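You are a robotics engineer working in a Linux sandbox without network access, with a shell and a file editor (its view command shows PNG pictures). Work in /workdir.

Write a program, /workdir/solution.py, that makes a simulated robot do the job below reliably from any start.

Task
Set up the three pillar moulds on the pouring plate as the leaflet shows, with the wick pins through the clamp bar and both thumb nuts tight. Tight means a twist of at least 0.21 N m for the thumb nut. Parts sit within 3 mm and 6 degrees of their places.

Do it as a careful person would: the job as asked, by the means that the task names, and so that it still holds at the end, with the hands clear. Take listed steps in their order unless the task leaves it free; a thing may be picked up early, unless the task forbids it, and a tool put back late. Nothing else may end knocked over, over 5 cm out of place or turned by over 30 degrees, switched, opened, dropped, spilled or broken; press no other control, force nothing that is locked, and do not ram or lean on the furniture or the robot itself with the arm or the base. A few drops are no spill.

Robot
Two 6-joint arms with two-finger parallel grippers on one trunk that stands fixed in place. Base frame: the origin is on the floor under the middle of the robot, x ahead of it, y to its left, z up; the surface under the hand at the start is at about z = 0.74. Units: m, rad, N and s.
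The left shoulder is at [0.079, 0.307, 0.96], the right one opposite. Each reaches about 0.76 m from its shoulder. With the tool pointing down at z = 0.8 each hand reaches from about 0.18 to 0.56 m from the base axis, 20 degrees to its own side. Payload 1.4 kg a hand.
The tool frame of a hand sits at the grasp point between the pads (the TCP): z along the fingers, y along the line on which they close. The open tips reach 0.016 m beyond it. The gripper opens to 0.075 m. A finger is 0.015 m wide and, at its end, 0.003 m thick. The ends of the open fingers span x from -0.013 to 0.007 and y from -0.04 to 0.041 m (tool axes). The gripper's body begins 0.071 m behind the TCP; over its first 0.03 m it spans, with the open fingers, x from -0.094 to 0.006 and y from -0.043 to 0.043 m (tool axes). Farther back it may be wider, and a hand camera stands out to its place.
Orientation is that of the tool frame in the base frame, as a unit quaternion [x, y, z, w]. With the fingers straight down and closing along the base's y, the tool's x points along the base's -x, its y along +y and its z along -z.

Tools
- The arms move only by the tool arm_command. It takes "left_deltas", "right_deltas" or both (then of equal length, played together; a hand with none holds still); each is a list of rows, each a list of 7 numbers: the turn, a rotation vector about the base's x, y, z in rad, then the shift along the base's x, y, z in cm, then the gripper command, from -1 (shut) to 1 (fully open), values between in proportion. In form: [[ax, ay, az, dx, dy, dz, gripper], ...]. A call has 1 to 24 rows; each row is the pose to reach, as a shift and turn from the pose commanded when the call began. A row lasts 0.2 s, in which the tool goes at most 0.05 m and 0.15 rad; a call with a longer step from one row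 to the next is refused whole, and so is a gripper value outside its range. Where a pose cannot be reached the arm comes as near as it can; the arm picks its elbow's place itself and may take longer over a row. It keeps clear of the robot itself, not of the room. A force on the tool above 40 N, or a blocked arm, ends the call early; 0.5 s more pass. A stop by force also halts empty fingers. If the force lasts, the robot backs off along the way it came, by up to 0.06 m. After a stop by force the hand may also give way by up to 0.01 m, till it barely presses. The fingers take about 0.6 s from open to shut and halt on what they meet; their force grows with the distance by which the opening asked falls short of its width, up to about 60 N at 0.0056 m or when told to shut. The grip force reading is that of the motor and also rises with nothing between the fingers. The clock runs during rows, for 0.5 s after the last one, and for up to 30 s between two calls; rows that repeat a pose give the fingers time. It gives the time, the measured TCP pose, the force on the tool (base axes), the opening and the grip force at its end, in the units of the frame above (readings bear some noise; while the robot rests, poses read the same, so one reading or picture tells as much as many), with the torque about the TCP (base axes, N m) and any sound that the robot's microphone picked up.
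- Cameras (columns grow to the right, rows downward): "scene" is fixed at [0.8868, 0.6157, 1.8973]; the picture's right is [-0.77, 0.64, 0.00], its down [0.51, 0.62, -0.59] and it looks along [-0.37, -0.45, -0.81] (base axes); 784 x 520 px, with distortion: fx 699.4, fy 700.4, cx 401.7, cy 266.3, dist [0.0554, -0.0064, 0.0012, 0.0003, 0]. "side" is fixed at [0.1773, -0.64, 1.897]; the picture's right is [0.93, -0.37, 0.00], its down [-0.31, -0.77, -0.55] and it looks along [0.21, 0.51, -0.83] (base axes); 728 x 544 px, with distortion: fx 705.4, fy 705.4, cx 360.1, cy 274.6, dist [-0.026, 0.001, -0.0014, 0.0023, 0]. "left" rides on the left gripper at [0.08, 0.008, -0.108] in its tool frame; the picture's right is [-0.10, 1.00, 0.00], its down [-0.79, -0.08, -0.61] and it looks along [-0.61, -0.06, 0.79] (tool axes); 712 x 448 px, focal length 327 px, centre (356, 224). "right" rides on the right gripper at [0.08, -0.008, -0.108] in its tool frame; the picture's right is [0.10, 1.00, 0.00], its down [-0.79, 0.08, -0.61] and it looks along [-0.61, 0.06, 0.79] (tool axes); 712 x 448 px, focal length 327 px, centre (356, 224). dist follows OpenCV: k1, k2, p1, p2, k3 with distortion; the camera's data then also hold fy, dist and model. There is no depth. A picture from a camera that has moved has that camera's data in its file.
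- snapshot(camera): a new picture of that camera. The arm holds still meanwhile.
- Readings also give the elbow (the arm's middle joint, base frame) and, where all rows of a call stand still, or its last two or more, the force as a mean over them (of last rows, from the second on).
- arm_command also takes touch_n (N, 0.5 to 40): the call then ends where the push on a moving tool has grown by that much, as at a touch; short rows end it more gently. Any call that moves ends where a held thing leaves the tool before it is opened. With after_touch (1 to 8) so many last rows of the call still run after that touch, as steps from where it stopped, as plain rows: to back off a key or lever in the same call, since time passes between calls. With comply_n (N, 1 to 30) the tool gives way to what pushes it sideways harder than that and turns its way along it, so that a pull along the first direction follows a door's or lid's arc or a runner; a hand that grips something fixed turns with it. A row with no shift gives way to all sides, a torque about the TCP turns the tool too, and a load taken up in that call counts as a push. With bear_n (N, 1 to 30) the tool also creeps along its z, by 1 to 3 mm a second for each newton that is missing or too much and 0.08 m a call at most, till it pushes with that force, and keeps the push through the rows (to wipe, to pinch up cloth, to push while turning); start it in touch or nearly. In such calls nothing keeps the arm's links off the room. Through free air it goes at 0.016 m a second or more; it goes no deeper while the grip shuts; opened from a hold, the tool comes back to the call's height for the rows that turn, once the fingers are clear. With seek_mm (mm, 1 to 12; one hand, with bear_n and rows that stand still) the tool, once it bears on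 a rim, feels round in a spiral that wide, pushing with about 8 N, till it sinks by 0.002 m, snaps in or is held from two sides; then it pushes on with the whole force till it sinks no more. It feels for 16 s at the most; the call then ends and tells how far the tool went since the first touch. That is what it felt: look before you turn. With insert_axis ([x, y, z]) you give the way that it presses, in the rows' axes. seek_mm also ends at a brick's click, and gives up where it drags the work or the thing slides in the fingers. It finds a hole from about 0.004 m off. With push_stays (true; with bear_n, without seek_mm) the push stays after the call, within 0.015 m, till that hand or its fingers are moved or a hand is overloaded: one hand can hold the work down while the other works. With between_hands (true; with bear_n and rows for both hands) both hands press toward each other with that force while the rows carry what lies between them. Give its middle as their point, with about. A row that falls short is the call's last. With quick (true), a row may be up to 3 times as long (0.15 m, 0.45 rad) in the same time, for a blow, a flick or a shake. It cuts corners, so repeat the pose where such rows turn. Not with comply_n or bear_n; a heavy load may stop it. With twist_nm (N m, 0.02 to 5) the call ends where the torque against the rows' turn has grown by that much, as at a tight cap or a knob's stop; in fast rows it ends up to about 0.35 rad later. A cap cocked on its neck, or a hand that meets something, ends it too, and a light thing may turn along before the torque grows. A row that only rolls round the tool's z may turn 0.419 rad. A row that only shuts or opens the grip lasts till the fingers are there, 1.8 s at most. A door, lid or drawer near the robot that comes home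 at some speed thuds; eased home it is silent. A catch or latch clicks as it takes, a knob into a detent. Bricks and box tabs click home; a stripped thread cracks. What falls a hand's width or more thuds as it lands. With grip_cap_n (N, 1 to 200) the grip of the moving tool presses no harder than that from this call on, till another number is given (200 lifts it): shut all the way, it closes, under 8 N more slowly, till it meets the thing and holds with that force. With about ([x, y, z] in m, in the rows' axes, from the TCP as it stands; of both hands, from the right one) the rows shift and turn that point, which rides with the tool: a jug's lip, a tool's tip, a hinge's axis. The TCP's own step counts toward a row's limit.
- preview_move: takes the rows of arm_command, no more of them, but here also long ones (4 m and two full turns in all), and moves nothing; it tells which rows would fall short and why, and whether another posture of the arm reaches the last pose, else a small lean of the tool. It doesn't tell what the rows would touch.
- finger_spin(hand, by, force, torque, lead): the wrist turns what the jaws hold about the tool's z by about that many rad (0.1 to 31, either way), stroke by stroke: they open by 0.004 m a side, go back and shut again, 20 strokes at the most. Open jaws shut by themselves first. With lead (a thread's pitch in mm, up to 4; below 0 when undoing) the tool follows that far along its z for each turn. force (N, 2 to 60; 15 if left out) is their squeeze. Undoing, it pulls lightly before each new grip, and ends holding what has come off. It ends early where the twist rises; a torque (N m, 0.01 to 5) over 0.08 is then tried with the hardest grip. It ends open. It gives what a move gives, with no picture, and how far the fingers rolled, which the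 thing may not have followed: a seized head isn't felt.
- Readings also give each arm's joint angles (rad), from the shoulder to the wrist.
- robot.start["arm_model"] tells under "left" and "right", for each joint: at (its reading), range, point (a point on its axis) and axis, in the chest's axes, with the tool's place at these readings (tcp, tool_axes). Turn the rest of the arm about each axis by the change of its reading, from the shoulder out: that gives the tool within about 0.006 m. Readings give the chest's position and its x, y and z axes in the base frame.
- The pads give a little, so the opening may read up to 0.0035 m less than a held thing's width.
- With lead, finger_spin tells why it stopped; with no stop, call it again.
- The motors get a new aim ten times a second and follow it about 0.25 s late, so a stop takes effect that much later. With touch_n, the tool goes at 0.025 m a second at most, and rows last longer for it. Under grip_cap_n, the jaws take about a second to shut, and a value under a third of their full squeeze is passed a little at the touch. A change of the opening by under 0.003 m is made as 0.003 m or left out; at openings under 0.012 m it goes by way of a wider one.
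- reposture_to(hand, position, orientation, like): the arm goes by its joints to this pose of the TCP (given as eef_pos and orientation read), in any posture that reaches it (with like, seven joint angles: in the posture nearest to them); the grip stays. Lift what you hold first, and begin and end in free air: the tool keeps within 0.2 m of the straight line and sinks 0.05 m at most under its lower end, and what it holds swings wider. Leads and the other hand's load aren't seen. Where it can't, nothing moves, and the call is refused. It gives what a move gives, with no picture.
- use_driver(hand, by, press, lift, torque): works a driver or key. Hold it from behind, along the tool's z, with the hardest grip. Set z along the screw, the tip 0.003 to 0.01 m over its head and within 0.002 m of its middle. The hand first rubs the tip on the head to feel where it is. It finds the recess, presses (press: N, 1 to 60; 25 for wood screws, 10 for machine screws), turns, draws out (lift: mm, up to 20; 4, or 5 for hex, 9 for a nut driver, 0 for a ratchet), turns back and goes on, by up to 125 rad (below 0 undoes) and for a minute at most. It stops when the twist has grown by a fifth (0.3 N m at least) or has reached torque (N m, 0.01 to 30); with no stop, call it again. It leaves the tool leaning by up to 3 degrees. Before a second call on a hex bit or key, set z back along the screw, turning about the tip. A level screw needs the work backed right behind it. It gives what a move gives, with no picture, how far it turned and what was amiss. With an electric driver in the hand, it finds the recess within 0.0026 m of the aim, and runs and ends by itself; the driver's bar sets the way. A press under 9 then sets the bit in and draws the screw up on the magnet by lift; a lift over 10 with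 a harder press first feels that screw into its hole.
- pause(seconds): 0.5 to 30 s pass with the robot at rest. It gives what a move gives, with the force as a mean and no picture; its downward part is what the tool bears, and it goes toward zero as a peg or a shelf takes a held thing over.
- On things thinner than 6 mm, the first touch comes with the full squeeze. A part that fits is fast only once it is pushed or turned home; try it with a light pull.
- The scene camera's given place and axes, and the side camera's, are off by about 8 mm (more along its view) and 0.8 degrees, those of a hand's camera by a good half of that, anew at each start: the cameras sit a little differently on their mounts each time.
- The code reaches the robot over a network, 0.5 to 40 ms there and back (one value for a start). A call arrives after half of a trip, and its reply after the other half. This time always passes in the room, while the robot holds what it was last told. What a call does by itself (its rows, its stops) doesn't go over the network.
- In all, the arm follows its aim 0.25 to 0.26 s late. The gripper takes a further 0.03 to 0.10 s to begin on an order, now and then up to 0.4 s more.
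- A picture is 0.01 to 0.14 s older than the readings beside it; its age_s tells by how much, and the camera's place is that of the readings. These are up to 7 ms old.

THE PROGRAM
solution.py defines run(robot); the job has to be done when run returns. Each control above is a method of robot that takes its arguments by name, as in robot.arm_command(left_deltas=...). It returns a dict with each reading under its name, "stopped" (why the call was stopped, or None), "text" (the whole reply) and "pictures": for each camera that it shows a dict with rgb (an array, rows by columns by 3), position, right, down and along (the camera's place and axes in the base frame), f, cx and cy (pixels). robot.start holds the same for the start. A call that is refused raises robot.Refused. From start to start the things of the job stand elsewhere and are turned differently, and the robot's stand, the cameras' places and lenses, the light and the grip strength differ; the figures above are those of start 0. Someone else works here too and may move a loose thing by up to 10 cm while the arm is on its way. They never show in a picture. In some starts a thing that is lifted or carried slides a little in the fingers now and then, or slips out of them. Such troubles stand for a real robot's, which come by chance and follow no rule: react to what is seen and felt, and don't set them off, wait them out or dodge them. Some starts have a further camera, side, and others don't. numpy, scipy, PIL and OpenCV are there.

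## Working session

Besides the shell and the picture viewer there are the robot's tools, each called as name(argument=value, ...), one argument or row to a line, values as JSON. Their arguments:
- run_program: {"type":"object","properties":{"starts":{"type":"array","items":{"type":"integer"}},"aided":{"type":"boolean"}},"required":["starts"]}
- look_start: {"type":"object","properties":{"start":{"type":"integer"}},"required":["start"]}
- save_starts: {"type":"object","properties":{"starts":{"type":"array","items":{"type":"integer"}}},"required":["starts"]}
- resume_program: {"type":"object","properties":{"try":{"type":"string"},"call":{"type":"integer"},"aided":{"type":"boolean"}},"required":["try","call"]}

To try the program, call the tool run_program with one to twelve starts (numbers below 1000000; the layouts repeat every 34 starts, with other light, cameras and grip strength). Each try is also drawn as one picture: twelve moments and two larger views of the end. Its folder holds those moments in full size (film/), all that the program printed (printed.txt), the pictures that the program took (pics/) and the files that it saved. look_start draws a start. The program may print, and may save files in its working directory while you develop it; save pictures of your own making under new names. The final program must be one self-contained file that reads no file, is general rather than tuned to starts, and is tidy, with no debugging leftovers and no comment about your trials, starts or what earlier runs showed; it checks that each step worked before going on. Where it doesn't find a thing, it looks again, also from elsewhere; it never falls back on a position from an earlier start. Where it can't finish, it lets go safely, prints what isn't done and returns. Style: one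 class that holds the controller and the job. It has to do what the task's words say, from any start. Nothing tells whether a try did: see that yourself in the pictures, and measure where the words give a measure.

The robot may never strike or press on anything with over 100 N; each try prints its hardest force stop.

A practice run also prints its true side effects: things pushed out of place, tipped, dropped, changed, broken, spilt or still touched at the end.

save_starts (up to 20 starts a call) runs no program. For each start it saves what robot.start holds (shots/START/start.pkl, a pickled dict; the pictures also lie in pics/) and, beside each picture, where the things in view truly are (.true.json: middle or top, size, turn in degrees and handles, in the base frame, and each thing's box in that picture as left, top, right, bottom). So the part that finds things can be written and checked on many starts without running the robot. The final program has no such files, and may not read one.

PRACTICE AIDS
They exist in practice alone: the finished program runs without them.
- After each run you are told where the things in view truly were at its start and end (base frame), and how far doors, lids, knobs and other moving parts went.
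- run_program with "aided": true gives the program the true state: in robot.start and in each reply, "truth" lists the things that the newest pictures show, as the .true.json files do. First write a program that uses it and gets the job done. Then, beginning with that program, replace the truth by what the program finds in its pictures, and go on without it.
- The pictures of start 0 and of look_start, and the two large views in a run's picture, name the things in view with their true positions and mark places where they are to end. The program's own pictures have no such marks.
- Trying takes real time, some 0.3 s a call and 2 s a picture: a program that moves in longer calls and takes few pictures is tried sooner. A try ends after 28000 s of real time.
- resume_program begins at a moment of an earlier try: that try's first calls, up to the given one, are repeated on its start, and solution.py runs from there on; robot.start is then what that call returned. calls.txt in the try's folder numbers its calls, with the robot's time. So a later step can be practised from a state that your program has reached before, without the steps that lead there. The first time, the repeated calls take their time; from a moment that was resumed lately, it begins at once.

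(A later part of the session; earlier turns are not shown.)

```bash
cd /workdir; cat src/a_head.py src/b_belief.py
```

```text
"""Sets up the pillar mould rack: seals, wick pins, tubes, clamp bar, collars and thumb nuts.

Lengths are in mm, angles in rad, poses are 4 x 4 matrices. The hand cameras measure each part by
fitting its edges. One Kalman filter holds the parts' poses together with the errors of the arms
and of the camera mounts, so every picture also calibrates the arm that took it.
"""
from functools import cache, partial
from itertools import product
from types import SimpleNamespace as Record

import cv2
import numpy as np
from scipy.ndimage import gaussian_filter1d
from scipy.sparse.csgraph import dijkstra
from scipy.spatial import ConvexHull, KDTree
from scipy.spatial.transform import Rotation

HANDS = ('left', 'right')
JOINTS = [0, 1, 3, 4, 5, 6]             # the six real joints among the seven readings
FRICTION = np.array([4, 8, 6, 4, 6, 4]) / 1000      # by how much each joint trails its command
STIFFNESS = np.array([80, 80, 80, 10, 10, 10])      # of the joints, in N m per rad
DEG = np.pi / 180
BOARD = 751.                            # the height of the work board
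OPEN = 75.
POCKETS = {'hexagon': (6, 26, -78), 'round': (0, 28, 0), 'square': (4, 24, 78)}   # sides, half width, place
STUDS = (-130, 130)
STUD_TOP = 142.5
CLAMPED = 130.                          # the height of a tight nut over the board
# height: of the seat, catches: the heights above it where the part meets a guide, over: from where it comes down,
# aside: from where the seat is first seen, feel: by how many degrees it is rocked to find its guides,
# force: that pushes it home, rock: whether it is rocked meanwhile, short and lean: by how many mm and degrees it may stay off
SEATS = {name: Record(**dict(zip(('height', 'catches', 'over', 'aside', 'feel', 'force', 'rock', 'short', 'lean'), numbers)))
         for name, numbers in dict(seal=(12, [5], 22, 0, 0, 4, 1, 1.6, 1.8), pin=(24, [8], 25, 0, 0, 5, 0, 2, 6),
                                   tube=(24, [8], 118, 0, 0, 10, 1, 2, 2), bar=(109, [33.5, 23], 48, -45, 1.2, 7, 0, 2, 2),
                                   collar=(121, [21.5], 38, 0, 0, 0, 0, 3, 4), nut=(135, [7.5], 25, 0, 0, 6, 0, 5.8, 4)).items()}
NEEDED = {'plate': 1, 'wick pin': 3, 'clamp bar': 1, 'collar': 2, 'thumb nut': 2,
          **{f'{form} {part}': 1 for form in POCKETS for part in ('seal', 'tube')}}
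FINGER_OUTLINE = np.array([[-36.9, .3, -28.5], [-14, -.7, -.1], [-5.7, -.7, 8.7], [-2.1, -.2, 14.6], [5.7, .1, 14.6],
                           [7.8, 1.7, 13.1], [8.8, 4.7, -8.9], [9.6, 6.7, -19.7], [9.2, 20.8, -52]])
GOOD, SURE = .72, .88                   # how clearly a part's edges show, against the camera's usual
FAINT = .1                              # by how much the dark plate's edges show less
HUES = {'round seal': 178, 'hexagon seal': 27, 'square seal': 340, 'clamp bar': 18, 'thumb nut': 43}
TRUNK = np.array([[1, 0, 0, 163], [0, 1, 0, 420], [0, -1, 0, 420], [0, 0, 1, 852.]])
LEAFLET = np.array([[0, -1, 0, -145], [0, 0, 1, 290.]])      # the space behind the plate, in the plate's frame
LANE = np.array([[0, -110, 0.]])        # a point of the board in front of the plate, in the plate's frame
STEP, FINE = 7.5 * DEG, 4 * DEG         # by how much a loose and a snug nut are turned in a row
SNUG, TIGHT = .15, .33                  # torques in N m, the second with a margin for the joints' friction
TILTS = np.arange(0, 61, 10) * DEG      # of the fingers against a part's axis
BACK = 70.                              # how far the hand stands back from a part to look at it
PAD = np.array([2.3, 0, 11])             # the point of the tool frame that is put on a part's axis


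def require(condition, trouble):
    if not condition:
        raise RuntimeError(trouble)


def seen(thing):
    return thing.score is not None and thing.score > GOOD


def pose(place=(0, 0, 0), turn=None, yaw=0.):
    T = twist([*place, 0, 0, yaw])
    if turn is not None:
        T[:3, :3] = turn
    return T


def twist(x):
    """The pose, or poses, for rows of a shift and a rotation vector."""
    x = np.array(x, float)
    T = np.tile(np.eye(4), x.shape[:-1] + (1, 1))
    T[..., :3, :3] = Rotation.from_rotvec(x[..., 3:]).as_matrix()
    T[..., :3, 3] = x[..., :3]
    return T


def inv(T):
    return np.linalg.inv(T)


def put(T, points):
    return points @ np.swapaxes(T[..., :3, :3], -1, -2) + T[..., None, :3, 3]


def shifted(T, by):
    return pose(by) @ T


def gap(A, B):
    """The shift and the rotation vector that lead from pose A to pose B, in the outer frame's axes."""
    turn = Rotation.from_matrix(B[..., :3, :3] @ np.swapaxes(A[..., :3, :3], -1, -2))
    return np.concatenate([B[..., :3, 3] - A[..., :3, 3], turn.as_rotvec()], -1)


def moved(T, by):
    """The inverse of gap: T shifted and turned about its own origin."""
    return pose(T[:3, 3] + by[:3], Rotation.from_rotvec(by[3:]).as_matrix() @ T[:3, :3])


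def skew(v):
    return np.array([[0, -v[2], v[1]], [v[2], 0, -v[0]], [-v[1], v[0], 0]])


def adjoint(T):
    R = T[:3, :3]
    return np.block([[R, skew(T[:3, 3]) @ R], [np.zeros((3, 3)), R]])


def spread(across, up, tilt, turn):
    """A pose covariance from standard deviations in mm and degrees."""
    return np.diag(np.square([across, across, up, tilt * DEG, tilt * DEG, turn * DEG]))


def pointing(tilt, yaw):
    """The tool's orientation with the fingers tilted from straight down toward the heading yaw."""
    return Rotation.from_euler('ZY', [yaw, np.pi - tilt]).as_matrix()


def grip(shape, tilt):
    """The tool's pose in the frame of a part that it holds, with the fingers closing along the part's y."""
    T = pose(turn=pointing(tilt, 0)) @ pose(-PAD)
    return shifted(T, [0, 0, shape.tips - put(T, gripper(0).cloud[:8])[:, 2].min()])


def resample(curve, steps, shares):
    """The points of a curve at shares of its length, which is the sum of the steps between its points."""
    length = np.r_[0, np.cumsum(steps + 1e-6)]
    return np.transpose([np.interp(shares * length[-1], length, column) for column in curve.T])


def alike(shape):
    """The moves that leave a part as it is."""
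    count = shape.sides or 24
    turns = twist(np.outer(np.arange(count) * 2 * np.pi / count, np.eye(6)[5]))
    return np.vstack([turns, turns @ twist([*2 * shape.middle, np.pi, 0, 0])]) if shape.flips else turns


def lying(shape, yaw, lean, roll):
    """The pose of a part that leans toward the heading yaw, with its middle over the origin and its lowest point level with it."""
    T = pose(turn=Rotation.from_euler('ZYZ', [yaw, lean, roll]).as_matrix()) @ pose(-shape.middle)
    return shifted(T, [0, 0, -put(T, shape.cloud)[:, 2].min()])


def heading(T):
    return np.arctan2(T[1, 0], T[0, 0])


def upright(T):
    """The pose of a part that stands on the board under T."""
    return pose([*T[:2, 3], BOARD], yaw=heading(T))


def flats(sides):
    angle = (np.arange(sides or 24) + (sides == 6) / 2) * 2 * np.pi / (sides or 24)
    return np.c_[np.cos(angle), np.sin(angle)]


def corners(sides, half, x):
    N, h = flats(sides), np.resize(half, sides)
    return np.array([np.linalg.solve(N[[i - 1, i]], h[[i - 1, i]]) for i in range(sides)]) + [x, 0]


def line(a, b, step):
    """Samples of an edge: rows of a point, the edge's direction and the length that the sample stands for."""
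    a, b = np.array(a, float), np.array(b, float)
    length = np.linalg.norm(b - a)
    n = max(2, int(length / step))
    return np.c_[a + (np.arange(n)[:, None] + .5) / n * (b - a), np.tile([*(b - a) / length, length / n], (n, 1))]


def ring(sides, half, z, x=0, step=2.):
    if sides:
        C = np.c_[corners(sides, half, x), np.full(sides, z)]
        return np.vstack([line(C[i - 1], C[i], step) for i in range(sides)])
    n = max(12, int(2 * np.pi * half / step))
    c, s = np.cos(np.arange(n) * 2 * np.pi / n), np.sin(np.arange(n) * 2 * np.pi / n)
    return np.c_[x + half * c, half * s, np.full(n, z), -s, c, 0 * c, np.full(n, 2 * np.pi * half / n)]


def prism(sides, half, z0, z1, x=0):
    """The faces of an upright prism: rows of the outward normal and the offset."""
    N = flats(sides)
    return np.vstack([np.c_[N, np.zeros(len(N)), np.resize(half, len(N)) + N[:, 0] * x], [0, 0, 1, z1], [0, 0, -1, -z0]])


def model(rings, walls, solids, soft=False, flips=False, holds=((0, 0, 0),), leans=(0, 16, 32), **facts):
    """A part's look and bulk. Its origin is the middle of its underside.

    rings: level edges (sides, half width, z, x), walls: (sides, half width, z0, z1, x),
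    solids: a wall's numbers and the half width and floor of a hole in it, or None,
    flips: whether both its ends are alike, holds: where the fingers may take it (x, y, turn),
    leans: by how many degrees it may lean after a fall.
    """
    edges = [ring(*r, step=2. if np.max(r[1]) < 100 else 5.) for r in rings]
    edges += [line([*c, z0], [*c, z1], 2.) for sides, half, z0, z1, x in walls if sides for c in corners(sides, half, x)]
    bodies = [(prism(*s[:5]), s[5] and prism(s[0], s[5][0], s[5][1], s[3] + 1, s[4])) for s in solids]
    cloud = np.vstack([ring(sides, half, z, x, 9.)[::6 if np.max(half) < 5 else 1, :3] for sides, half, z0, z1, x, _ in solids
                       for z in np.linspace(z0, z1, 2 + int((z1 - z0) / (5 if np.max(half) < 5 else 20)))])
    middle = (cloud.min(0) + cloud.max(0)) / 2
    return Record(edges=np.vstack(edges), rods=[w[1:] for w in walls if not w[0]], bodies=bodies, cloud=cloud,
                  feet=np.array([[x, 0, 0.] for x in np.array([-1, 1]) * (cloud[:, 0].max() if facts['sides'] else 0)]),
                  holds=[pose([x, y, 0], yaw=yaw) for x, y, yaw in holds], soft=soft, flips=flips, leans=np.array(leans) * DEG,
                  middle=middle, radius=np.linalg.norm(cloud - middle, axis=1).max(), **facts)


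def kit():
    """The models of the parts.

    sides: symmetry (0 is round), width: across the grip, tips: the fingertips' height in the grip,
    tone: points that show the part's colour.
    """
    parts = {}
    rings, walls = [(4, (149.6, 44.6), .5, 0), (4, (149.6, 44.6), 11.6, 0)], []
    solids = [(4, (149.8, 44.8), 0, 12, 0, None)]
    for form, (n, a, x) in POCKETS.items():
        rim, boss = a + .45 + 3.15 * (np.cos(np.pi / n) if n else 1), a - 5.9
        rings += [(n, rim, 12, x), (n, rim, 16.9, x), (n, a + .45, 15.5, x), (n, a + .45, 12, x)]
        solids += [(n, rim, 12, 15.5, x, (a + .45, 0)), (n, rim, 15.5, 17, x, (a + 1.8, 0))]
        parts[form + ' seal'] = model(
            [(n, half, z, 0) for half, z in ((a, .8), (a, 11.7), (boss, 12), (boss, 18.4), (boss - 1.5, 20), (13.65, 20),
                                             (12.45, 18.8), (12.45, 12))],
            [(n, a, .8, 11.7, 0), (n, boss, 12, 18.4, 0)],
            [(n, a, .8, 11.7, 0, None), (n, boss, 11.7, 18.4, 0, (12.45, 12)), (n, boss - 1.5, 18.4, 20, 0, (13.65, 12))],
            sides=n, width=2 * boss, tips=12.9, soft=True, tone=ring(n, a - 3, 12)[:, :3])
        parts[form + ' tube'] = model(
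            [(n, a - 3, 0, 0), (n, a - 3, 85, 0), (n, a - 5.5, 84.8, 0)], [(n, a - 3, 0, 85, 0)],
            [(n, a - 3, 0, 85, 0, (a - 5.5, -1))], sides=n, width=2 * a - 6, tips=54, flips=True, leans=(90, 76, 58, 40, 20),
            tone=ring(n, a - 3, 60)[:, :3])
    for x in STUDS:
        rings += [(0, 3.9, 12, x), (0, 2.9, STUD_TOP, x)]
        walls += [(0, 3.95, 12, 140, x)]
        solids += [(0, 4, 12, 140.5, x, None), (0, 2.9, 140.5, STUD_TOP, x, None)]
    parts['plate'] = model(rings, walls, solids, sides=1, width=60, tips=3, holds=[(0, 59, np.pi / 2)],
                           tone=line([-145, 38, 12], [145, 38, 12], 9)[:, :3])
    parts['wick pin'] = model([(0, 11.8, .2, 0), (0, 12, 4.4, 0)], [(0, 1.5, 4.4, 107, 0)],
                              [(0, 12, 0, 4.4, 0, None), (0, 1.5, 4.4, 108, 0, None)],
                              sides=0, width=3, tips=42, leans=(96, 84, 66, 44, 20), tone=ring(0, 7, 4.4)[:, :3])
    parts['clamp bar'] = model(
        [(4, (150, 11), 0, 0), (4, (150, 11), 12, 0)] + [(0, 4.55, 12, x) for x in STUDS]
        + [(0, 2.8, 12, x) for _, _, x in POCKETS.values()], [(4, (150, 11), 0, 12, 0)], [(4, (150, 11), 0, 12, 0, None)],
        sides=2, width=22, tips=2, holds=[(x, 0, 0) for x in (0, -30, 30)], tone=line([-145, 7, 12], [145, 7, 12], 9)[:, :3])
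    parts['collar'] = model([(0, 11, .2, 0), (0, 11, 9, 0), (0, 4.4, 8.1, 0)], [(0, 11, 0, 9, 0)],
                            [(0, 11, 0, 8.1, 0, (4.4, -1)), (0, 11, 8.1, 9, 0, (5.5, -1))],
                            sides=0, width=22, tips=1.5, tone=ring(0, 8, 9)[:, :3])
    parts['thumb nut'] = model([(0, 14.7, 4, 0), (0, 14.7, 14, 0), (0, 13.7, 15.1, 0), (0, 4.3, 15, 0), (0, 9.3, 0, 0)],
                               [(0, 14.7, 4, 14, 0)],
                               [(0, 9.3, 0, 4, 0, None), (0, 14.7, 4, 14, 0, None), (0, 13.7, 14, 15, 0, None)],
                               sides=0, width=29, tips=3, tone=ring(0, 9, 15)[:, :3])
    return parts


def squeezed(shape, ratio):
    """The model of a soft part that the fingers have narrowed along its y."""
    def narrow(faces):
        faces = faces / [1, ratio, 1, 1]
        return faces / np.linalg.norm(faces[:, :3], axis=1)[:, None]

    edges = shape.edges * [1, ratio, 1, 1, ratio, 1, 1]
    edges[:, 3:6] /= np.linalg.norm(edges[:, 3:6], axis=1)[:, None]
    bodies = [(narrow(body), None if hole is None else narrow(hole)) for body, hole in shape.bodies]
    return Record(**{**vars(shape), 'edges': edges, 'rods': [], 'bodies': bodies})


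@cache
def gripper(opening):
    """The hand in its tool frame as convex bodies: the fingers, the body, the wrist and the camera."""
    def slab(*rows):
        return [(x, y, z) for z, x0, x1, y0, y1 in rows for x in (x0, x1) for y in (y0, y1)]

    knee = (-19, -32, 10, 0, 8)
    finger = [slab((14.6, -2.2, 5.8, 0, 2.5), (11, -5, 8, 0, 3.3), knee),
              slab(knee, (-42, -60, 10, 0, 18), (-54, -95, 10, 0, 24), (-71, -95, 10, 0, 25))]
    pieces = [(np.array(p) + [0, opening / 2, 0]) * [1, side, 1] for side in (-1, 1) for p in finger]
    pieces += [slab((-62, -94, 7, -43, 43), (-110, -94, 7, -43, 43)), slab((-110, -80, -8, -36, 36), (-205, -80, -8, -36, 36)),
               slab((-105, 0, 70, -12, 12), (-128, 0, 70, -12, 12)),
               slab((-97, 90, 91, -22, 22), (-118, 66, 109, -22, 22), (-139, 84, 85, -22, 22))]
    faces = [np.unique(ConvexHull(p).equations.round(6), axis=0) * [1, 1, 1, -1] for p in pieces]
    edges = np.vstack([line(*(FINGER_OUTLINE[i:i + 2] + [0, opening / 2, 0]) * [1, side, 1], 2.)
                       for side in (-1, 1) for i in range(len(FINGER_OUTLINE) - 1)])
    return Record(faces=faces, bodies=[(f + [0, 0, 0, 1.2], None) for f in faces[:5]], cloud=np.vstack(pieces), edges=edges,
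                  rods=[], middle=np.array([-40., 0, -45]), radius=120.)


def apart(bodies, clouds):
    """The least distance from any of the convex bodies, for each cloud of points."""
    faces = np.vstack(bodies).astype(np.float32)
    starts = np.cumsum([0] + [len(body) for body in bodies[:-1]])
    return np.array([np.maximum.reduceat(faces[:, :3] @ cloud.T.astype(np.float32) - faces[:, 3:], starts).min(initial=99) for cloud in clouds])


def carried(T, faces):
    """The faces of a body that has been moved to the pose T."""
    normals = faces[:, :3] @ T[:3, :3].T
    return np.c_[normals, faces[:, 3] + normals @ T[:3, 3]]


def crossing(faces, grow, points, eye):
    """The stretch of each line of sight, from its point (0) to the eye (1), that lies inside a convex body."""
    a = points @ faces[:, :3].T - faces[:, 3] - grow
    d = faces[:, :3] @ eye - faces[:, 3] - grow - a
    t = -a / np.where(np.abs(d) < 1e-9, 1e-9, d)
    return np.where(d <= -1e-9, t, 0).max(1), np.where(d > -1e-9, t, 1).min(1)


def hidden(shape, points, eye):
    result = np.zeros(len(points), bool)
    for body, hole in shape.bodies:
        enter, leave = crossing(body, -.3, points, eye)
        hit = leave > enter
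        if hole is not None and hit.any():
            first, last = crossing(hole, .3, points[hit], eye)
            hit[hit] = (first > enter[hit] + 1e-6) | (last < leave[hit] - 1e-6)
        result |= hit
    return result


class MouldRack:
    """The controller and the job."""

    def __init__(self, robot):
        self.robot, self.reply = robot, robot.start
        self.kit = kit()
        self.P = np.zeros((0, 0))
        self.nodes, self.things = [], []
        self.arms = {hand: self.make_arm(hand) for hand in HANDS}
        self.plate = self.site = None
        self.lost, self.strayed, self.done, self.shaken = [], set(), set(), False
        self.dice = np.random.default_rng(0)

    # ---- The filter: a tree of uncertain poses ----

    def add_node(self, T, parent, covariance, **facts):
        n = len(self.P)
        self.P = np.pad(self.P, (0, 6))
        self.P[n:, n:] = covariance
        self.nodes.append(Record(T=T, parent=parent, block=slice(n, n + 6), **facts))
        return self.nodes[-1]

    def add_thing(self, name, T, covariance):
        self.things.append(self.add_node(T, None, covariance, name=name, shape=self.kit[name], score=None,
                                         placed=None, astray=False, snug=False, tries=0))
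        return self.things[-1]

    def forget(self, thing):
        """Marks a thing that has left its place to be searched for."""
        W = self.where(thing)
        if thing is self.plate:
            self.reset(thing, upright(W), None, self.resting(10, 5))
            thing.astray = True
        else:
            self.things = [t for t in self.things if t is not thing]
            self.lost.append(W[:3, 3])
        self.strayed.add(thing.name)

    @staticmethod
    def resting(across, turn):
        return spread(across, .15, .1, turn)

    def reset(self, node, T, parent, covariance):
        """Forgets what was known of a node and gives it a pose relative to a parent."""
        node.T, node.parent = T, parent
        self.P[node.block] = self.P[:, node.block] = 0
        self.P[node.block, node.block] = covariance

    def locate(self, node):
        """A node's pose in the base frame, and how it changes in its own axes with the filter's state."""
        J = np.zeros((6, len(self.P)))
        if node is None:
            return np.eye(4), J
        T, J = self.locate(node.parent)
        if hasattr(node, 'hand'):
            arm = self.arms[node.hand]
            F, rates = self.forward(arm, arm.q + arm.offset.T)
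            link = inv(arm.foot) @ F
            T, J = T @ link, adjoint(inv(link)) @ J
            J[:, arm.offset.block] = np.kron(np.eye(2), F[:3, :3].T) @ rates
        J = adjoint(inv(node.T)) @ J
        J[:, node.block] += np.eye(6)
        return T @ node.T, J

    def where(self, node):
        return self.locate(node)[0]

    def correct(self, G, H, pull):
        """A Kalman update by a measurement of G x with information H and information vector pull."""
        K = self.P @ G.T @ inv(np.eye(6) + H @ G @ self.P @ G.T)
        x = K @ pull
        self.P -= K @ H @ G @ self.P
        self.P = (self.P + self.P.T) / 2
        for node in self.nodes:
            node.T = node.T + x[node.block] if node.T.ndim == 1 else node.T @ twist(x[node.block])

    # ---- The arms ----

    def make_arm(self, hand):
        spec, chest = self.reply['arm_model'][hand], 1000 * np.array(self.reply['chest position'])
        points = 1000 * np.array(spec['point'])[JOINTS] + chest
        axes = np.array(spec['axis'])[JOINTS]
        axes /= np.linalg.norm(axes, axis=1)[:, None]
        screws = np.zeros((6, 4, 4))
        for K, axis, point in zip(screws, axes, points):
            K[:3, :3], K[:3, 3] = skew(axis), np.cross(point, axis)
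        tool = pose(1000 * np.array(spec['tcp']) + chest, Rotation.from_matrix(np.transpose(spec['tool_axes'])).as_matrix())
        arm = Record(hand=hand, points=points, axes=axes, screws=screws, zero=np.array(spec['at'])[JOINTS], zero_tool=tool,
                     limits=np.array(spec['range'])[JOINTS].T, foot=pose(points[0]), grip=OPEN, load=None, held=0.,
                     mounted=False, adrift=False, clarity=.6, sag=np.zeros(6), friction=FRICTION.copy())
        arm.limits[0, 2] = .4       # the elbow never comes straight
        self.read(arm)
        arm.aim = arm.seen_at = arm.reading
        picture = self.reply['pictures'][hand]
        camera = pose(1000 * np.array(picture['position']), Rotation.from_matrix(
            np.c_[picture['right'], picture['down'], picture['along']]).as_matrix())
        arm.offset = self.add_node(np.zeros(6), None, np.diag(np.square([.7, .8, .8, 1.8, 1.8, 1.8])) * DEG ** 2)
        arm.base = self.add_node(arm.foot, None, spread(6, 4, .5, .5))
        arm.tool = self.add_node(np.eye(4), arm.base, spread(.5, .5, .12, .12), hand=hand)
        arm.camera = self.add_node(inv(arm.reading) @ camera, arm.tool, spread(4, 6, .6, .4))
        return arm

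    def other(self, arm):
        return self.arms[HANDS[arm.hand == 'left']]

    def read(self, arm):
        r, hand = self.reply, arm.hand
        arm.reading = pose(1000 * np.array(r[hand + '_eef_pos']), Rotation.from_quat(r[hand + '_orientation']).as_matrix())
        arm.q = self.backward(arm, arm.reading, np.array(r[hand + '_joint angles'])[JOINTS], arm.limits + [[-1], [1]], 2)[0]
        arm.opening = 1000 * r[hand + '_width']

    @staticmethod
    def forward(arm, q):
        """The tool's pose for joint angles q, and its rates of shift and turn for each joint."""
        T, points, axes = np.tile(np.eye(4), q.shape[:-1] + (1, 1)), [], []
        for i, K in enumerate(arm.screws):
            points.append(T[..., :3, :3] @ arm.points[i] + T[..., :3, 3])
            axes.append(T[..., :3, :3] @ arm.axes[i])
            angle = (q[..., i] - arm.zero[i])[..., None, None]
            T = T @ (np.eye(4) + np.sin(angle) * K + (1 - np.cos(angle)) * (K @ K))
        T = T @ arm.zero_tool
        points, axes = np.stack(points, -2), np.stack(axes, -2)
        return T, np.swapaxes(np.concatenate([np.cross(axes, T[..., None, :3, 3] - points), axes], -1), -1, -2)

    def backward(self, arm, T, q, limits, rounds):
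        """Joint angles for poses T, from the guess q on, and by how much they miss."""
        weight = np.array([1, 1, 1, 200, 200, 200.])
        for _ in range(rounds):
            F, rates = self.forward(arm, q)
            J = rates * weight[:, None]
            step = np.linalg.solve(np.swapaxes(J, -1, -2) @ J + 10 * np.eye(6),
                                   np.swapaxes(J, -1, -2) @ (gap(F, T) * weight)[..., None])[..., 0]
            q = np.clip(q + step / np.maximum(1, np.abs(step).max(-1, keepdims=True) / .5), *limits)
        return q, np.linalg.norm(gap(self.forward(arm, q)[0], T) * weight, axis=-1)

    def true_pose(self, arm, q):
        """Where the tool truly is at joint readings q."""
        return arm.base.T @ inv(arm.foot) @ self.forward(arm, q + arm.offset.T)[0] @ arm.tool.T

    def joints_for(self, arm, T, guess=None):
        """The joint readings at which the tool truly is at T, and the joints' leeway there, which is 0 out of reach.

        The limits hold both for the readings and for the joints' true angles.
        """
        rounds = 6
        if guess is None:
            out = T[..., :2, 3] - arm.points[0, :2]
            guess = [0, .4, 1.5, .8, 1.57, 0] + np.arctan2(out[..., 1:], out[..., :1]) * np.eye(6)[0] * arm.axes[0, 2]
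            rounds = 14
        q, miss = self.backward(arm, arm.foot @ inv(arm.base.T) @ T @ inv(arm.tool.T), guess + arm.offset.T, arm.limits + arm.offset.T, rounds)
        true, short = self.backward(arm, T, q, arm.limits, 5)
        both = np.stack([q - arm.offset.T, true])
        return both[0], np.minimum(both - arm.limits[0], arm.limits[1] - both).min(0) * (np.maximum(miss, short) < 1)[..., None]
```

```bash
cd /workdir; cat src/c_vision.py
```

```text
    # ---- Seeing ----

    def view(self, arm, picture):
        """Prepares a hand camera's picture. The small error of the arm's model is partly new in each."""
        keep = .7 * np.exp(-np.linalg.norm(gap(arm.seen_at, arm.reading) * [1, 1, 1, 200, 200, 200]) / 50)
        block = arm.tool.block
        arm.tool.T = twist(keep * gap(np.eye(4), arm.tool.T))
        self.P[block] *= keep
        self.P[:, block] *= keep
        self.P[block, block] += (1 - keep ** 2) * spread(.5, .5, .12, .12)
        arm.seen_at = arm.reading
        image = cv2.GaussianBlur(picture['rgb'].astype(np.float32), (0, 0), .5)
        gx, gy = (cv2.Sobel(image, cv2.CV_32F, dx, 1 - dx) / 8 for dx in (1, 0))
        xx, xy, yy = (gx * gx).sum(2), (gx * gy).sum(2), (gy * gy).sum(2)
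        grain = cv2.GaussianBlur(np.dstack([xx - yy, 2 * xy]) / (xx + yy + 8 ** 2)[..., None], (0, 0), 1.8)
        return Record(arm=arm, image=image, grain=grain, f=picture['f'], centre=np.array([picture['cx'], picture['cy']]) - .5,
                      hand=gripper(round(arm.opening) + (arm.load is not None)))

    @staticmethod
    def pixels(view, points):
        return view.f * points[..., :2] / np.maximum(points[..., 2:], 1) + view.centre

    @staticmethod
    def inside(view, uv, margin=3):
        return ((uv > margin) & (uv < np.array(view.image.shape[1::-1]) - 1 - margin)).all(-1)

    def blockers(self, view, thing=None):
        """What may hide a thing: shapes with their poses in the camera's frame."""
        back = inv(self.where(view.arm.camera))
        other = self.other(view.arm)
        return [(t.shape, back @ self.where(t)) for t in self.things if t is not thing] + [
            (view.hand, inv(view.arm.camera.T)), (gripper(round(other.opening)), back @ self.where(other.tool))]

    def outline(self, view, shape, blockers, T):
        """The visible edge samples of a shape at pose T in the camera's frame, and which share of it they are."""
        eye, edges = inv(T)[:3, 3], [shape.edges]
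        for radius, z0, z1, x in shape.rods:
            out = eye[:2] - [x, 0]
            if np.linalg.norm(out) > 1.05 * radius:
                for angle in np.arctan2(out[1], out[0]) + np.array([-1, 1]) * np.arccos(radius / np.linalg.norm(out)):
                    foot = [x + radius * np.cos(angle), radius * np.sin(angle)]
                    edges.append(line([*foot, z0], [*foot, z1], 3.))
        edges = np.vstack(edges)
        if shape is not view.hand:
            edges = edges[~hidden(shape, edges[:, :3], eye)]
        points = put(T, edges[:, :3])
        shown = (points[:, 2] > 20) & self.inside(view, self.pixels(view, points))
        rays = points / np.linalg.norm(points, axis=1)[:, None]
        for other, U in blockers:
            middle = put(U, other.middle)[0]
            near = shown & (np.linalg.norm(np.cross(rays, middle), axis=1) < other.radius + 3)
            if near.any():
                shown[near] = ~hidden(other, put(inv(U), points[near]), inv(U)[:3, 3])
        edges, points = edges[shown], points[shown]
        along = 10 * (self.pixels(view, points + .1 * edges[:, 3:6] @ T[:3, :3].T) - self.pixels(view, points))
        scale = np.linalg.norm(along, axis=1) + 1e-9
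        return Record(points=edges[:, :3], normals=along[:, ::-1] * [-1, 1] / scale[:, None],
                      weights=np.minimum(scale * edges[:, 6] / 3, 1), share=shown.mean() if len(shown) else 0)

    def slopes(self, view, edge, T):
        """How each sample moves across its edge in the picture as the shape moves in its own axes."""
        points = put(T, edge.points)
        across = view.f / points[:, 2:] * np.c_[edge.normals, -(edge.normals * points[:, :2]).sum(1) / points[:, 2]]
        across = across @ T[:3, :3]
        return self.pixels(view, points), np.c_[across, np.cross(edge.points, across)]

    @staticmethod
    def ridges(view, uv, normals, reach):
        """Colour steps along each sample's normal: their distances and how clear they are."""
        offsets = np.arange(-reach - 1, reach + 1.1, .5)
        grid = uv[:, None] + offsets[:, None] * normals[:, None]
        lines = [cv2.remap(view.image, (grid + k * normals[:, None, ::-1] * [1, -1]).astype(np.float32), None,
                           cv2.INTER_CUBIC, borderMode=cv2.BORDER_REPLICATE) for k in (-1, 0, 1)]
        profile = sum(lines) / 3
        slope = np.linalg.norm(profile[:, 2:] - profile[:, :-2], axis=2)
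        a, b, c = slope[:, :-2], slope[:, 1:-1], slope[:, 2:]
        askew = np.linalg.norm(lines[2] - lines[0], axis=2)[:, 2:-2] / 2
        clear = np.where((b > a) & (b >= c) & (b > 3), b ** 2 / (b ** 2 + 7 ** 2 + 6 * askew ** 2), 0)
        best = np.argsort(-clear, 1)[:, :5]
        places = offsets[2:-2] + .25 * (a - c) / np.minimum(a - 2 * b + c, -1e-6)
        return np.take_along_axis(places, best, 1), np.take_along_axis(clear, best, 1)

    def fit(self, view, trace, T, S, x):
        """Draws an outline onto the picture's edges, from T moved by x on, with S as the prior covariance of x."""
        result = Record(score=0., x=x, size=0., share=0.)
        for widths in ((2.5, 2.5, 2, 1.6, 1.3), (1.2, 1, .8, .7, .7, .7)):
            U = T @ twist(x)
            edge = trace(U)
            if edge.weights.sum() < 6:
                return result
            start = self.pixels(view, put(U, edge.points))
            places, clear = self.ridges(view, start, edge.normals, int(3 * widths[0]))
            for width in widths:
                uv, J = self.slopes(view, edge, T @ twist(x))
                off = places - ((uv - start) * edge.normals).sum(1)[:, None]
                match = clear * np.exp(-.5 * (off / width) ** 2)
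                total = match.sum(1)
                weights = edge.weights * total / (total + .3)
                H = J.T @ (J * weights[:, None]) / (1.3 * width) ** 2
                pull = J.T @ (edge.weights * (match * off).sum(1) / (total + .3)) / (1.3 * width) ** 2 + H @ x
                x = S @ np.linalg.solve(np.eye(6) + H @ S, pull)
        return Record(score=weights.sum() / edge.weights.sum(), x=x, H=H, pull=pull, size=edge.weights.sum(), share=edge.share)

    def rate(self, view, edge, poses):
        """How well the grain of the picture runs along an outline at each of many poses."""
        some = slice(None, None, 1 + len(edge.points) // 90)
        nx, ny = edge.normals[some].T
        grain = cv2.remap(view.grain, self.pixels(view, put(poses, edge.points[some])).astype(np.float32), None, cv2.INTER_LINEAR)
        return (grain[..., 0] * (nx * nx - ny * ny) + grain[..., 1] * 2 * nx * ny) @ edge.weights[some] / edge.weights[some].sum()

    def doubt(self, view, edge, T, S):
        """By how many pixels an outline may be off."""
        J = self.slopes(view, edge, T)[1]
        return np.sqrt(np.einsum('ij,jk,ik->i', J, S, J).mean()) if edge.weights.sum() > 6 else 0

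    def hunt(self, view, trace, T, S):
        """The best fit of an outline whose pose is T give or take S; trace gives the outline for a pose."""
        edge = trace(T)
        starts, doubt = [np.zeros(6)], self.doubt(view, edge, T, S)
        if doubt > 2.2:
            J = self.slopes(view, edge, T)[1]
            values, vectors = np.linalg.eigh(S)
            root = vectors * np.sqrt(np.maximum(values, 0))
            X = 1.3 * self.dice.standard_normal((int(min(300 * doubt, 8000)), 6)) @ root.T
            for jitter in (.3, .15, .07):
                elite = X[np.argsort(-self.rate(view, edge, T @ twist(X)))[:40]]
                X = np.vstack([elite, np.repeat(elite, 25, 0) + jitter * self.dice.standard_normal((1000, 6)) @ root.T])
            for x in X[np.argsort(-self.rate(view, edge, T @ twist(X)))[:300]]:
                if len(starts) < 4 and all(np.std(J @ (x - s)) > 2 for s in starts):
                    starts.append(x)
        return max((self.fit(view, trace, T, S, x) for x in starts), key=lambda f: f.score)

    def expect(self, view, node):
        """A node's pose in the camera's frame, how that changes with the state, and its covariance."""
        (W, J), (C, JC) = self.locate(node), self.locate(view.arm.camera)
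        G = J - adjoint(inv(W) @ C) @ JC
        return inv(C) @ W, G, G @ self.P @ G.T

    def accept(self, G, found, bias):
        """Feeds a fit to the filter, allowing for a bias, in mm, that all its edges share."""
        soften = inv(np.eye(6) + found.H @ spread(bias, bias, bias / 2, bias / 2))
        self.correct(G, soften @ found.H, soften @ found.pull)

    def see_fingers(self, view):
        """Measures from the open fingers how the camera sits on its mount."""
        camera = view.arm.camera
        T = inv(camera.T)
        G = np.zeros((6, len(self.P)))
        G[:, camera.block] = -adjoint(camera.T)
        found = self.hunt(view, partial(self.outline, view, view.hand, []), T, G @ self.P @ G.T)
        if found.score > .55:
            self.accept(G, found, .5)
        return found.score > .55

    def measure(self, view, thing, slack):
        """Fits one thing to the picture. Returns the score, or None where too little of it shows.

        slack: how far the thing may have been shifted without the filter's knowledge.
        """
        T, G, S = self.expect(view, thing)
        trace = partial(self.outline, view, thing.shape, self.blockers(view, thing))
        share = trace(T).share
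        if share < (.25 if thing.shape.radius < 100 else .05):
            return None
        slack = slack * (share > .2)
        found = self.hunt(view, trace, T, S + slack)
        if found.size < 15:
            return None
        score = found.score / view.arm.clarity + FAINT * (thing is self.plate)
        if score > GOOD:
            view.arm.clarity += .04 * (found.score - view.arm.clarity)
            blur = inv(found.H + 1e-6 * np.eye(6)) + spread(.3, .3, .2, .2)
            if found.x @ np.linalg.solve(S + blur, found.x) > 14:
                self.P[thing.block, thing.block] += 4 * slack
            self.accept(G, found, np.linalg.norm(T[:3, 3]) / 1500)
        return score

    def align(self, view, things):
        """Where the camera's own pose is in doubt, fits all standing things as one."""
        T, G, S = self.expect(view, things[0])
        members = [(t.shape, self.blockers(view, t), inv(self.where(things[0])) @ self.where(t)) for t in things]

        def trace(U):
            edges = [self.outline(view, shape, [(s, U @ inv(T) @ B) for s, B in blockers[:-2]] + blockers[-2:], U @ link)
                     for shape, blockers, link in members]
            return Record(points=np.vstack([put(link, e.points) for e, (_, _, link) in zip(edges, members)]), share=1.,
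                          normals=np.vstack([e.normals for e in edges]), weights=np.concatenate([e.weights for e in edges]))

        if self.doubt(view, trace(T), T, S) > 3:
            found = self.hunt(view, trace, T, S)
            if found.score < .64 * view.arm.clarity or found.size < 60:
                return False
            self.accept(G, found, .7)
        return True

    def slack(self, thing):
        """How far a thing may have shifted since the last picture: on the board, or between the fingers."""
        if thing.placed:
            return np.zeros((6, 6))
        if thing.parent is None or thing.parent is self.plate:
            return self.resting(1, 1)
        A = adjoint(inv(thing.T) @ pose(PAD))
        return A @ np.diag(np.square([1, .2, 1, .2 * DEG, 1.5 * DEG, .3 * DEG])) @ A.T

    def study(self, view):
        """Measures every thing near the camera, the most prominent first. Returns whether the picture fits as a whole."""
        eye, load = self.where(view.arm.camera)[:3, 3], view.arm.load
        if load is not None and load.shape.soft:
            load.shape = squeezed(self.kit[load.name], (view.arm.opening + .6) / load.shape.width)
        for thing in self.things:
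            thing.score, thing.distance = None, np.linalg.norm(self.where(thing)[:3, 3] - eye)
        near = sorted((t for t in self.things if t.distance < 330 + 2 * t.shape.radius), key=lambda t: t.distance / t.shape.radius)
        standing = [t for t in near if t.parent is None or t.parent is self.plate]
        if standing and not self.align(view, standing):
            return False
        for thing in near:
            thing.score = self.measure(view, thing, self.slack(thing))
        scores = [t.score for t in standing if t.score is not None]
        if len(scores) > 1 and np.percentile(scores, 70) < GOOD * .9:
            return False
        for thing in near:
            if thing.score is None or thing.score > GOOD or thing.placed or thing is self.plate:
                continue
            if thing.parent is not None:
                thing.score = self.measure(view, thing, 12 * self.slack(thing) + spread(0, 2, 2, 0))
            elif thing.score < GOOD / 2 and thing.name not in self.strayed:
                self.forget(thing)
        return True

    def tinted(self, view, name, T):
        """Whether the picture has a part's colour where the part would be."""
        uv = self.pixels(view, put(T, self.kit[name].tone))
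        uv = uv[self.inside(view, uv)].astype(int)
        if not len(uv):
            return False
        hue, saturation, _ = cv2.cvtColor(np.median(view.image[uv[:, 1], uv[:, 0]], 0)[None, None] / 255, cv2.COLOR_RGB2HSV)[0, 0]
        if name not in HUES:
            return saturation < .45
        return saturation > .3 and abs((hue - HUES[name] + 180) % 360 - 180) < 22

    def picture(self, arm):
        return self.robot.snapshot(camera=arm.hand)['pictures'][arm.hand]

    def look(self, arm):
        """Takes and studies a picture; where it fits badly, another one, with less trust in the hand's and the plate's pose."""
        for again in (True, False):
            view = self.view(arm, self.picture(arm))
            if not arm.mounted and arm.opening > OPEN - 2:
                arm.mounted = self.see_fingers(view)
            view.aligned = self.study(view)
            if view.aligned or not again:
                return view
            self.P[arm.tool.block, arm.tool.block] += spread(6, 6, 1.5, 1.5)
            if self.plate is not None and self.plate.parent is None:
                self.P[self.plate.block, self.plate.block] += spread(4, 0, 0, 2)
            self.play(arm, [arm.aim])

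    # ---- Finding ----

    def leads(self, view, name, spots, rests, anywhere):
        """The most promising poses of a kind of part within 30 mm of the spots, in any of some poses of rest."""
        shape, hands, back = self.kit[name], self.blockers(view)[-2:], inv(self.where(view.arm.camera))
        grid, leads = np.mgrid[-30:31:3, -30:31:3, :1].reshape(3, -1).T, []
        for spot in spots:
            shifts = twist(np.c_[grid, 0 * grid][anywhere | self.vacant(spot + grid)])
            for rest in rests if len(shifts) else ():
                W = shifted(rest, spot)
                edge = self.outline(view, shape, hands, back @ W)
                if edge.share > .3 and edge.weights.sum() > 12:
                    rates = self.rate(view, edge, back @ shifts @ W)
                    leads.append((rates.max(), shifts[rates.argmax()] @ W))
        best, count = [], 24 if anywhere else 8
        for _, W in sorted(leads, key=lambda lead: -lead[0])[:5 * count]:
            if sum(np.linalg.norm((W - other)[:3, 3]) < 15 for other in best) < count / 4 and self.tinted(view, name, back @ W):
                best.append(W)
        return best[:count]

    def scan(self, view, name, spots, yaws):
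        """Fits of a kind of part that stands on the board near one of the spots."""
        camera, J = self.locate(view.arm.camera)
        trace, finds = partial(self.outline, view, self.kit[name], self.blockers(view)), []
        for W in self.leads(view, name, spots, [pose(yaw=yaw) for yaw in yaws], False):
            T = inv(camera) @ W
            G = adjoint(inv(T)) @ J
            S = self.resting(2.5, np.ptp(yaws[:2]) / DEG / 2) + G @ self.P @ G.T * np.outer(*2 * [[0, 0, 1, 1, 1, 0]])
            fit = self.hunt(view, trace, T, S)
            if fit.score > min(.51, .82 * view.arm.clarity) and fit.share > .5 and fit.size > 12:
                finds.append(Record(name=name, fit=fit, seen=T @ twist(fit.x), W=W @ twist(fit.x)))
        return finds

    def scan_fallen(self, view, name, spots):
        """Fits of a kind of part that has fallen over or onto something, made of edges that no known thing explains."""
        shape, back, known = self.kit[name], inv(self.where(view.arm.camera)), np.zeros(view.image.shape[:2])
        for thing in self.things:
            T = back @ self.where(thing)
            for uv in self.pixels(view, put(T, self.outline(view, thing.shape, self.blockers(view, thing), T).points)):
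                cv2.circle(known, uv.round().astype(int).tolist(), 2, 1, -1)
        view = Record(**{**vars(view), 'grain': view.grain * (1 - .7 * known[..., None]).astype(np.float32)})
        rests = [lying(shape, yaw, lean, np.pi / 2 if lean > 1 else self.dice.uniform(0, 2 * np.pi))
                 for lean in shape.leans for yaw in np.arange(0, 360, 10) * DEG]
        trace, finds, A = partial(self.outline, view, shape, self.blockers(view)), [], adjoint(pose(shape.middle))
        for W in self.leads(view, name, spots, rests, True):
            T = back @ W
            ray = np.r_[inv(T)[:3, 3] - shape.middle, 0, 0, 0] / 20
            fit = self.hunt(view, trace, T, A @ spread(2.5, 2.5, 6, 10 * bool(shape.sides)) @ A.T + np.outer(ray, ray))
            T = T @ twist(fit.x)
            if fit.score > .8 * view.arm.clarity and fit.share > .5 and fit.size > 12:
                u, v = self.pixels(view, put(T, trace(T).points)).round().astype(int).T
                if known[v, u].mean() < .45 and put(W @ twist(fit.x), shape.cloud)[:, 2].min() > BOARD - 12:
                    finds.append(Record(name=name, fit=fit, W=W @ twist(fit.x), S=A @ spread(2, 2, 3, 3) @ A.T + np.outer(ray, ray) / 4))
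        return finds

    def confirm(self, finds):
        """Takes the best of the fits of fallen parts as a thing, if it also shows clearly from two other sides."""
        for find in sorted(finds, key=lambda f: -f.fit.score)[:1]:
            thing = self.add_thing(find.name, find.W, find.S)
            scores = [thing.score for turns in ((-1, -.6), (.6, 1)) if self.peer(put(find.W, thing.shape.middle)[0], turns) and thing.score]
            if not scores or max(scores) < SURE or min(scores) < GOOD:
                self.things = [t for t in self.things if t is not thing]

    def vacant(self, points, margin=8, skip=None):
        """Whether points lie clear of the known things' footprints."""
        free = np.ones(len(points), bool)
        for thing in self.things:
            if thing.parent is None and thing is not skip:
                sides = ConvexHull(put(self.where(thing), thing.shape.cloud)[:, :2]).equations
                free &= (points[:, :2] @ sides[:, :2].T + sides[:, 2]).max(1) > margin
        return free

    def missing(self):
        return [name for name, count in NEEDED.items() if sum(t.name == name for t in self.things) < count]

    def adopt(self, view, finds):
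        """Takes the best of the fits as the things that are missing."""
        for find in sorted(finds, key=lambda f: -f.fit.score):
            W = self.where(view.arm.camera) @ find.seen
            if find.name in self.missing() and self.vacant(W[None, :3, 3])[0]:
                T, G, _ = self.expect(view, self.add_thing(find.name, upright(W), self.resting(30, 20)))
                find.fit.pull = find.fit.H @ gap(np.eye(4), inv(T) @ find.seen)
                self.accept(G, find.fit, .4)

    def peer(self, point, turns=(-.5, 0, .5), hands=HANDS):
        """Looks at a point of the board from above all things, with the hand that gets there best."""
        options = []
        for arm in (self.arms[hand] for hand in hands):
            out = np.arctan2(*(point - arm.points[0])[1::-1])
            for tilt in np.arange(0, 51, 10) * DEG:
                poses = np.array([pose(point, pointing(tilt, out + turn)) @ pose([10, 0, -200 / np.cos(tilt)]) for turn in turns])
                options += [(cost + 2 * tilt, arm, T) for cost, T in zip(self.strain(arm, poses), poses) if cost < np.inf]
        for _, arm, T in sorted(options, key=lambda option: option[0])[:4]:
            arm.grip = OPEN if arm.load is None else arm.grip
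            if self.reach(arm, T):
                return self.look(arm)
        return None

    def find_plate(self, askew=12):
        """Searches for the plate, which lies across the robot's way give or take so many degrees."""
        yaws = np.add.outer([-90, 90], np.arange(-askew, askew + 1, 3)).ravel() * DEG
        for x, y in ((460, 170), (460, 30), (460, 310), (580, 170), (380, 170), (580, 30), (580, 310)):
            view = self.peer(np.array([x, y, BOARD]), hands=HANDS[:1])
            if view:
                spots = np.mgrid[-60:121:60, -120:121:60, :1].reshape(3, -1).T + [x, y, BOARD]
                self.adopt(view, self.scan(view, 'plate', spots, yaws))
            for thing in self.things:
                if thing.name == 'plate':
                    return thing
        raise RuntimeError('the pouring plate is not to be seen')

    def find_plate_again(self):
        if self.peer(self.where(self.plate)[:3, 3]) and (self.plate.score or 0) < SURE + FAINT:
            rack = [t for t in self.things if t is self.plate or t.parent is self.plate]
            self.things = [t for t in self.things if not any(t is part for part in rack)]
            try:
                self.plate = self.find_plate(30)
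            finally:
                self.things += [t for t in rack if t.parent is not None or t is self.plate]
            for thing in rack:
                thing.parent = thing.parent and self.plate
        self.plate.astray = False

    def in_sight(self, view, points):
        """Which points of the base frame a picture shows, well inside its frame and not too far off."""
        camera = self.where(view.arm.camera)
        seen = put(inv(camera), points)
        shown = (seen[:, 2] > 20) & self.inside(view, self.pixels(view, seen), 22) & (np.linalg.norm(seen, axis=1) < 400)
        for shape, U in self.blockers(view):
            shown &= ~hidden(shape, put(inv(U), seen), inv(U)[:3, 3])
        return shown

    def search(self, view, spots, fallen):
        """Searches a picture near the spots for the missing parts. Every kind gets a trial where any has been found."""
        def standing(spots):
            return [find for name in self.missing() for find in self.scan(view, name, spots, self.headings(name))]

        finds = standing(spots[spots[:, 2] < BOARD + 1])
        self.adopt(view, finds + standing(np.unique([[*find.W[:2, 3].round(-1), BOARD] for find in finds], axis=0)))
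        if fallen:
            self.confirm([find for name in self.missing() for find in self.scan_fallen(view, name, spots)])

    def find(self, near, fallen=True):
        """Searches the board and the bar for the loose parts that are missing, from the point near outward."""
        tiles = put(self.site, np.mgrid[-360:361:60, -210:91:60, :1].reshape(3, -1).T) * [1, 1, 0] + [0, 0, BOARD]
        if 'clamp bar on' in self.done:
            tiles = np.vstack([tiles, put(self.where(self.plate), line([-170, 0, 121], [170, 0, 121], 48)[:, :3])])
        for turns in ((-.5, 0, .5), (-1.3, -1, 1, 1.3)):
            unseen, point = np.ones(len(tiles), bool), np.r_[near[:2], BOARD]
            while self.missing() and unseen.any():
                view = self.peer(point, turns + self.dice.uniform(-.2, .2, 1))
                if view and view.aligned:
                    shown = self.in_sight(view, tiles + [0, 0, 20])
                    self.search(view, tiles[shown], fallen)
                    unseen &= ~shown
                unseen &= np.linalg.norm(tiles - point, axis=1) > 45
                costs = np.linalg.norm(tiles - point, axis=1) + .5 * np.linalg.norm(tiles - near, axis=1)
                first = tiles[np.where(unseen, costs, np.inf).argmin()]
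                point = tiles[unseen & (np.linalg.norm(tiles - first, axis=1) < 130)].mean(0) if unseen.any() else point
                unseen &= (tiles != first).any(1) | (np.linalg.norm(first - point) < 45)
            fallen = True

    def headings(self, name):
        sides = self.kit[name].sides
        count = 45 if name == 'clamp bar' else 24 // sides if sides else 1
        return heading(self.site) + np.arange(count) * 2 * np.pi / max(sides, 1) / count
```

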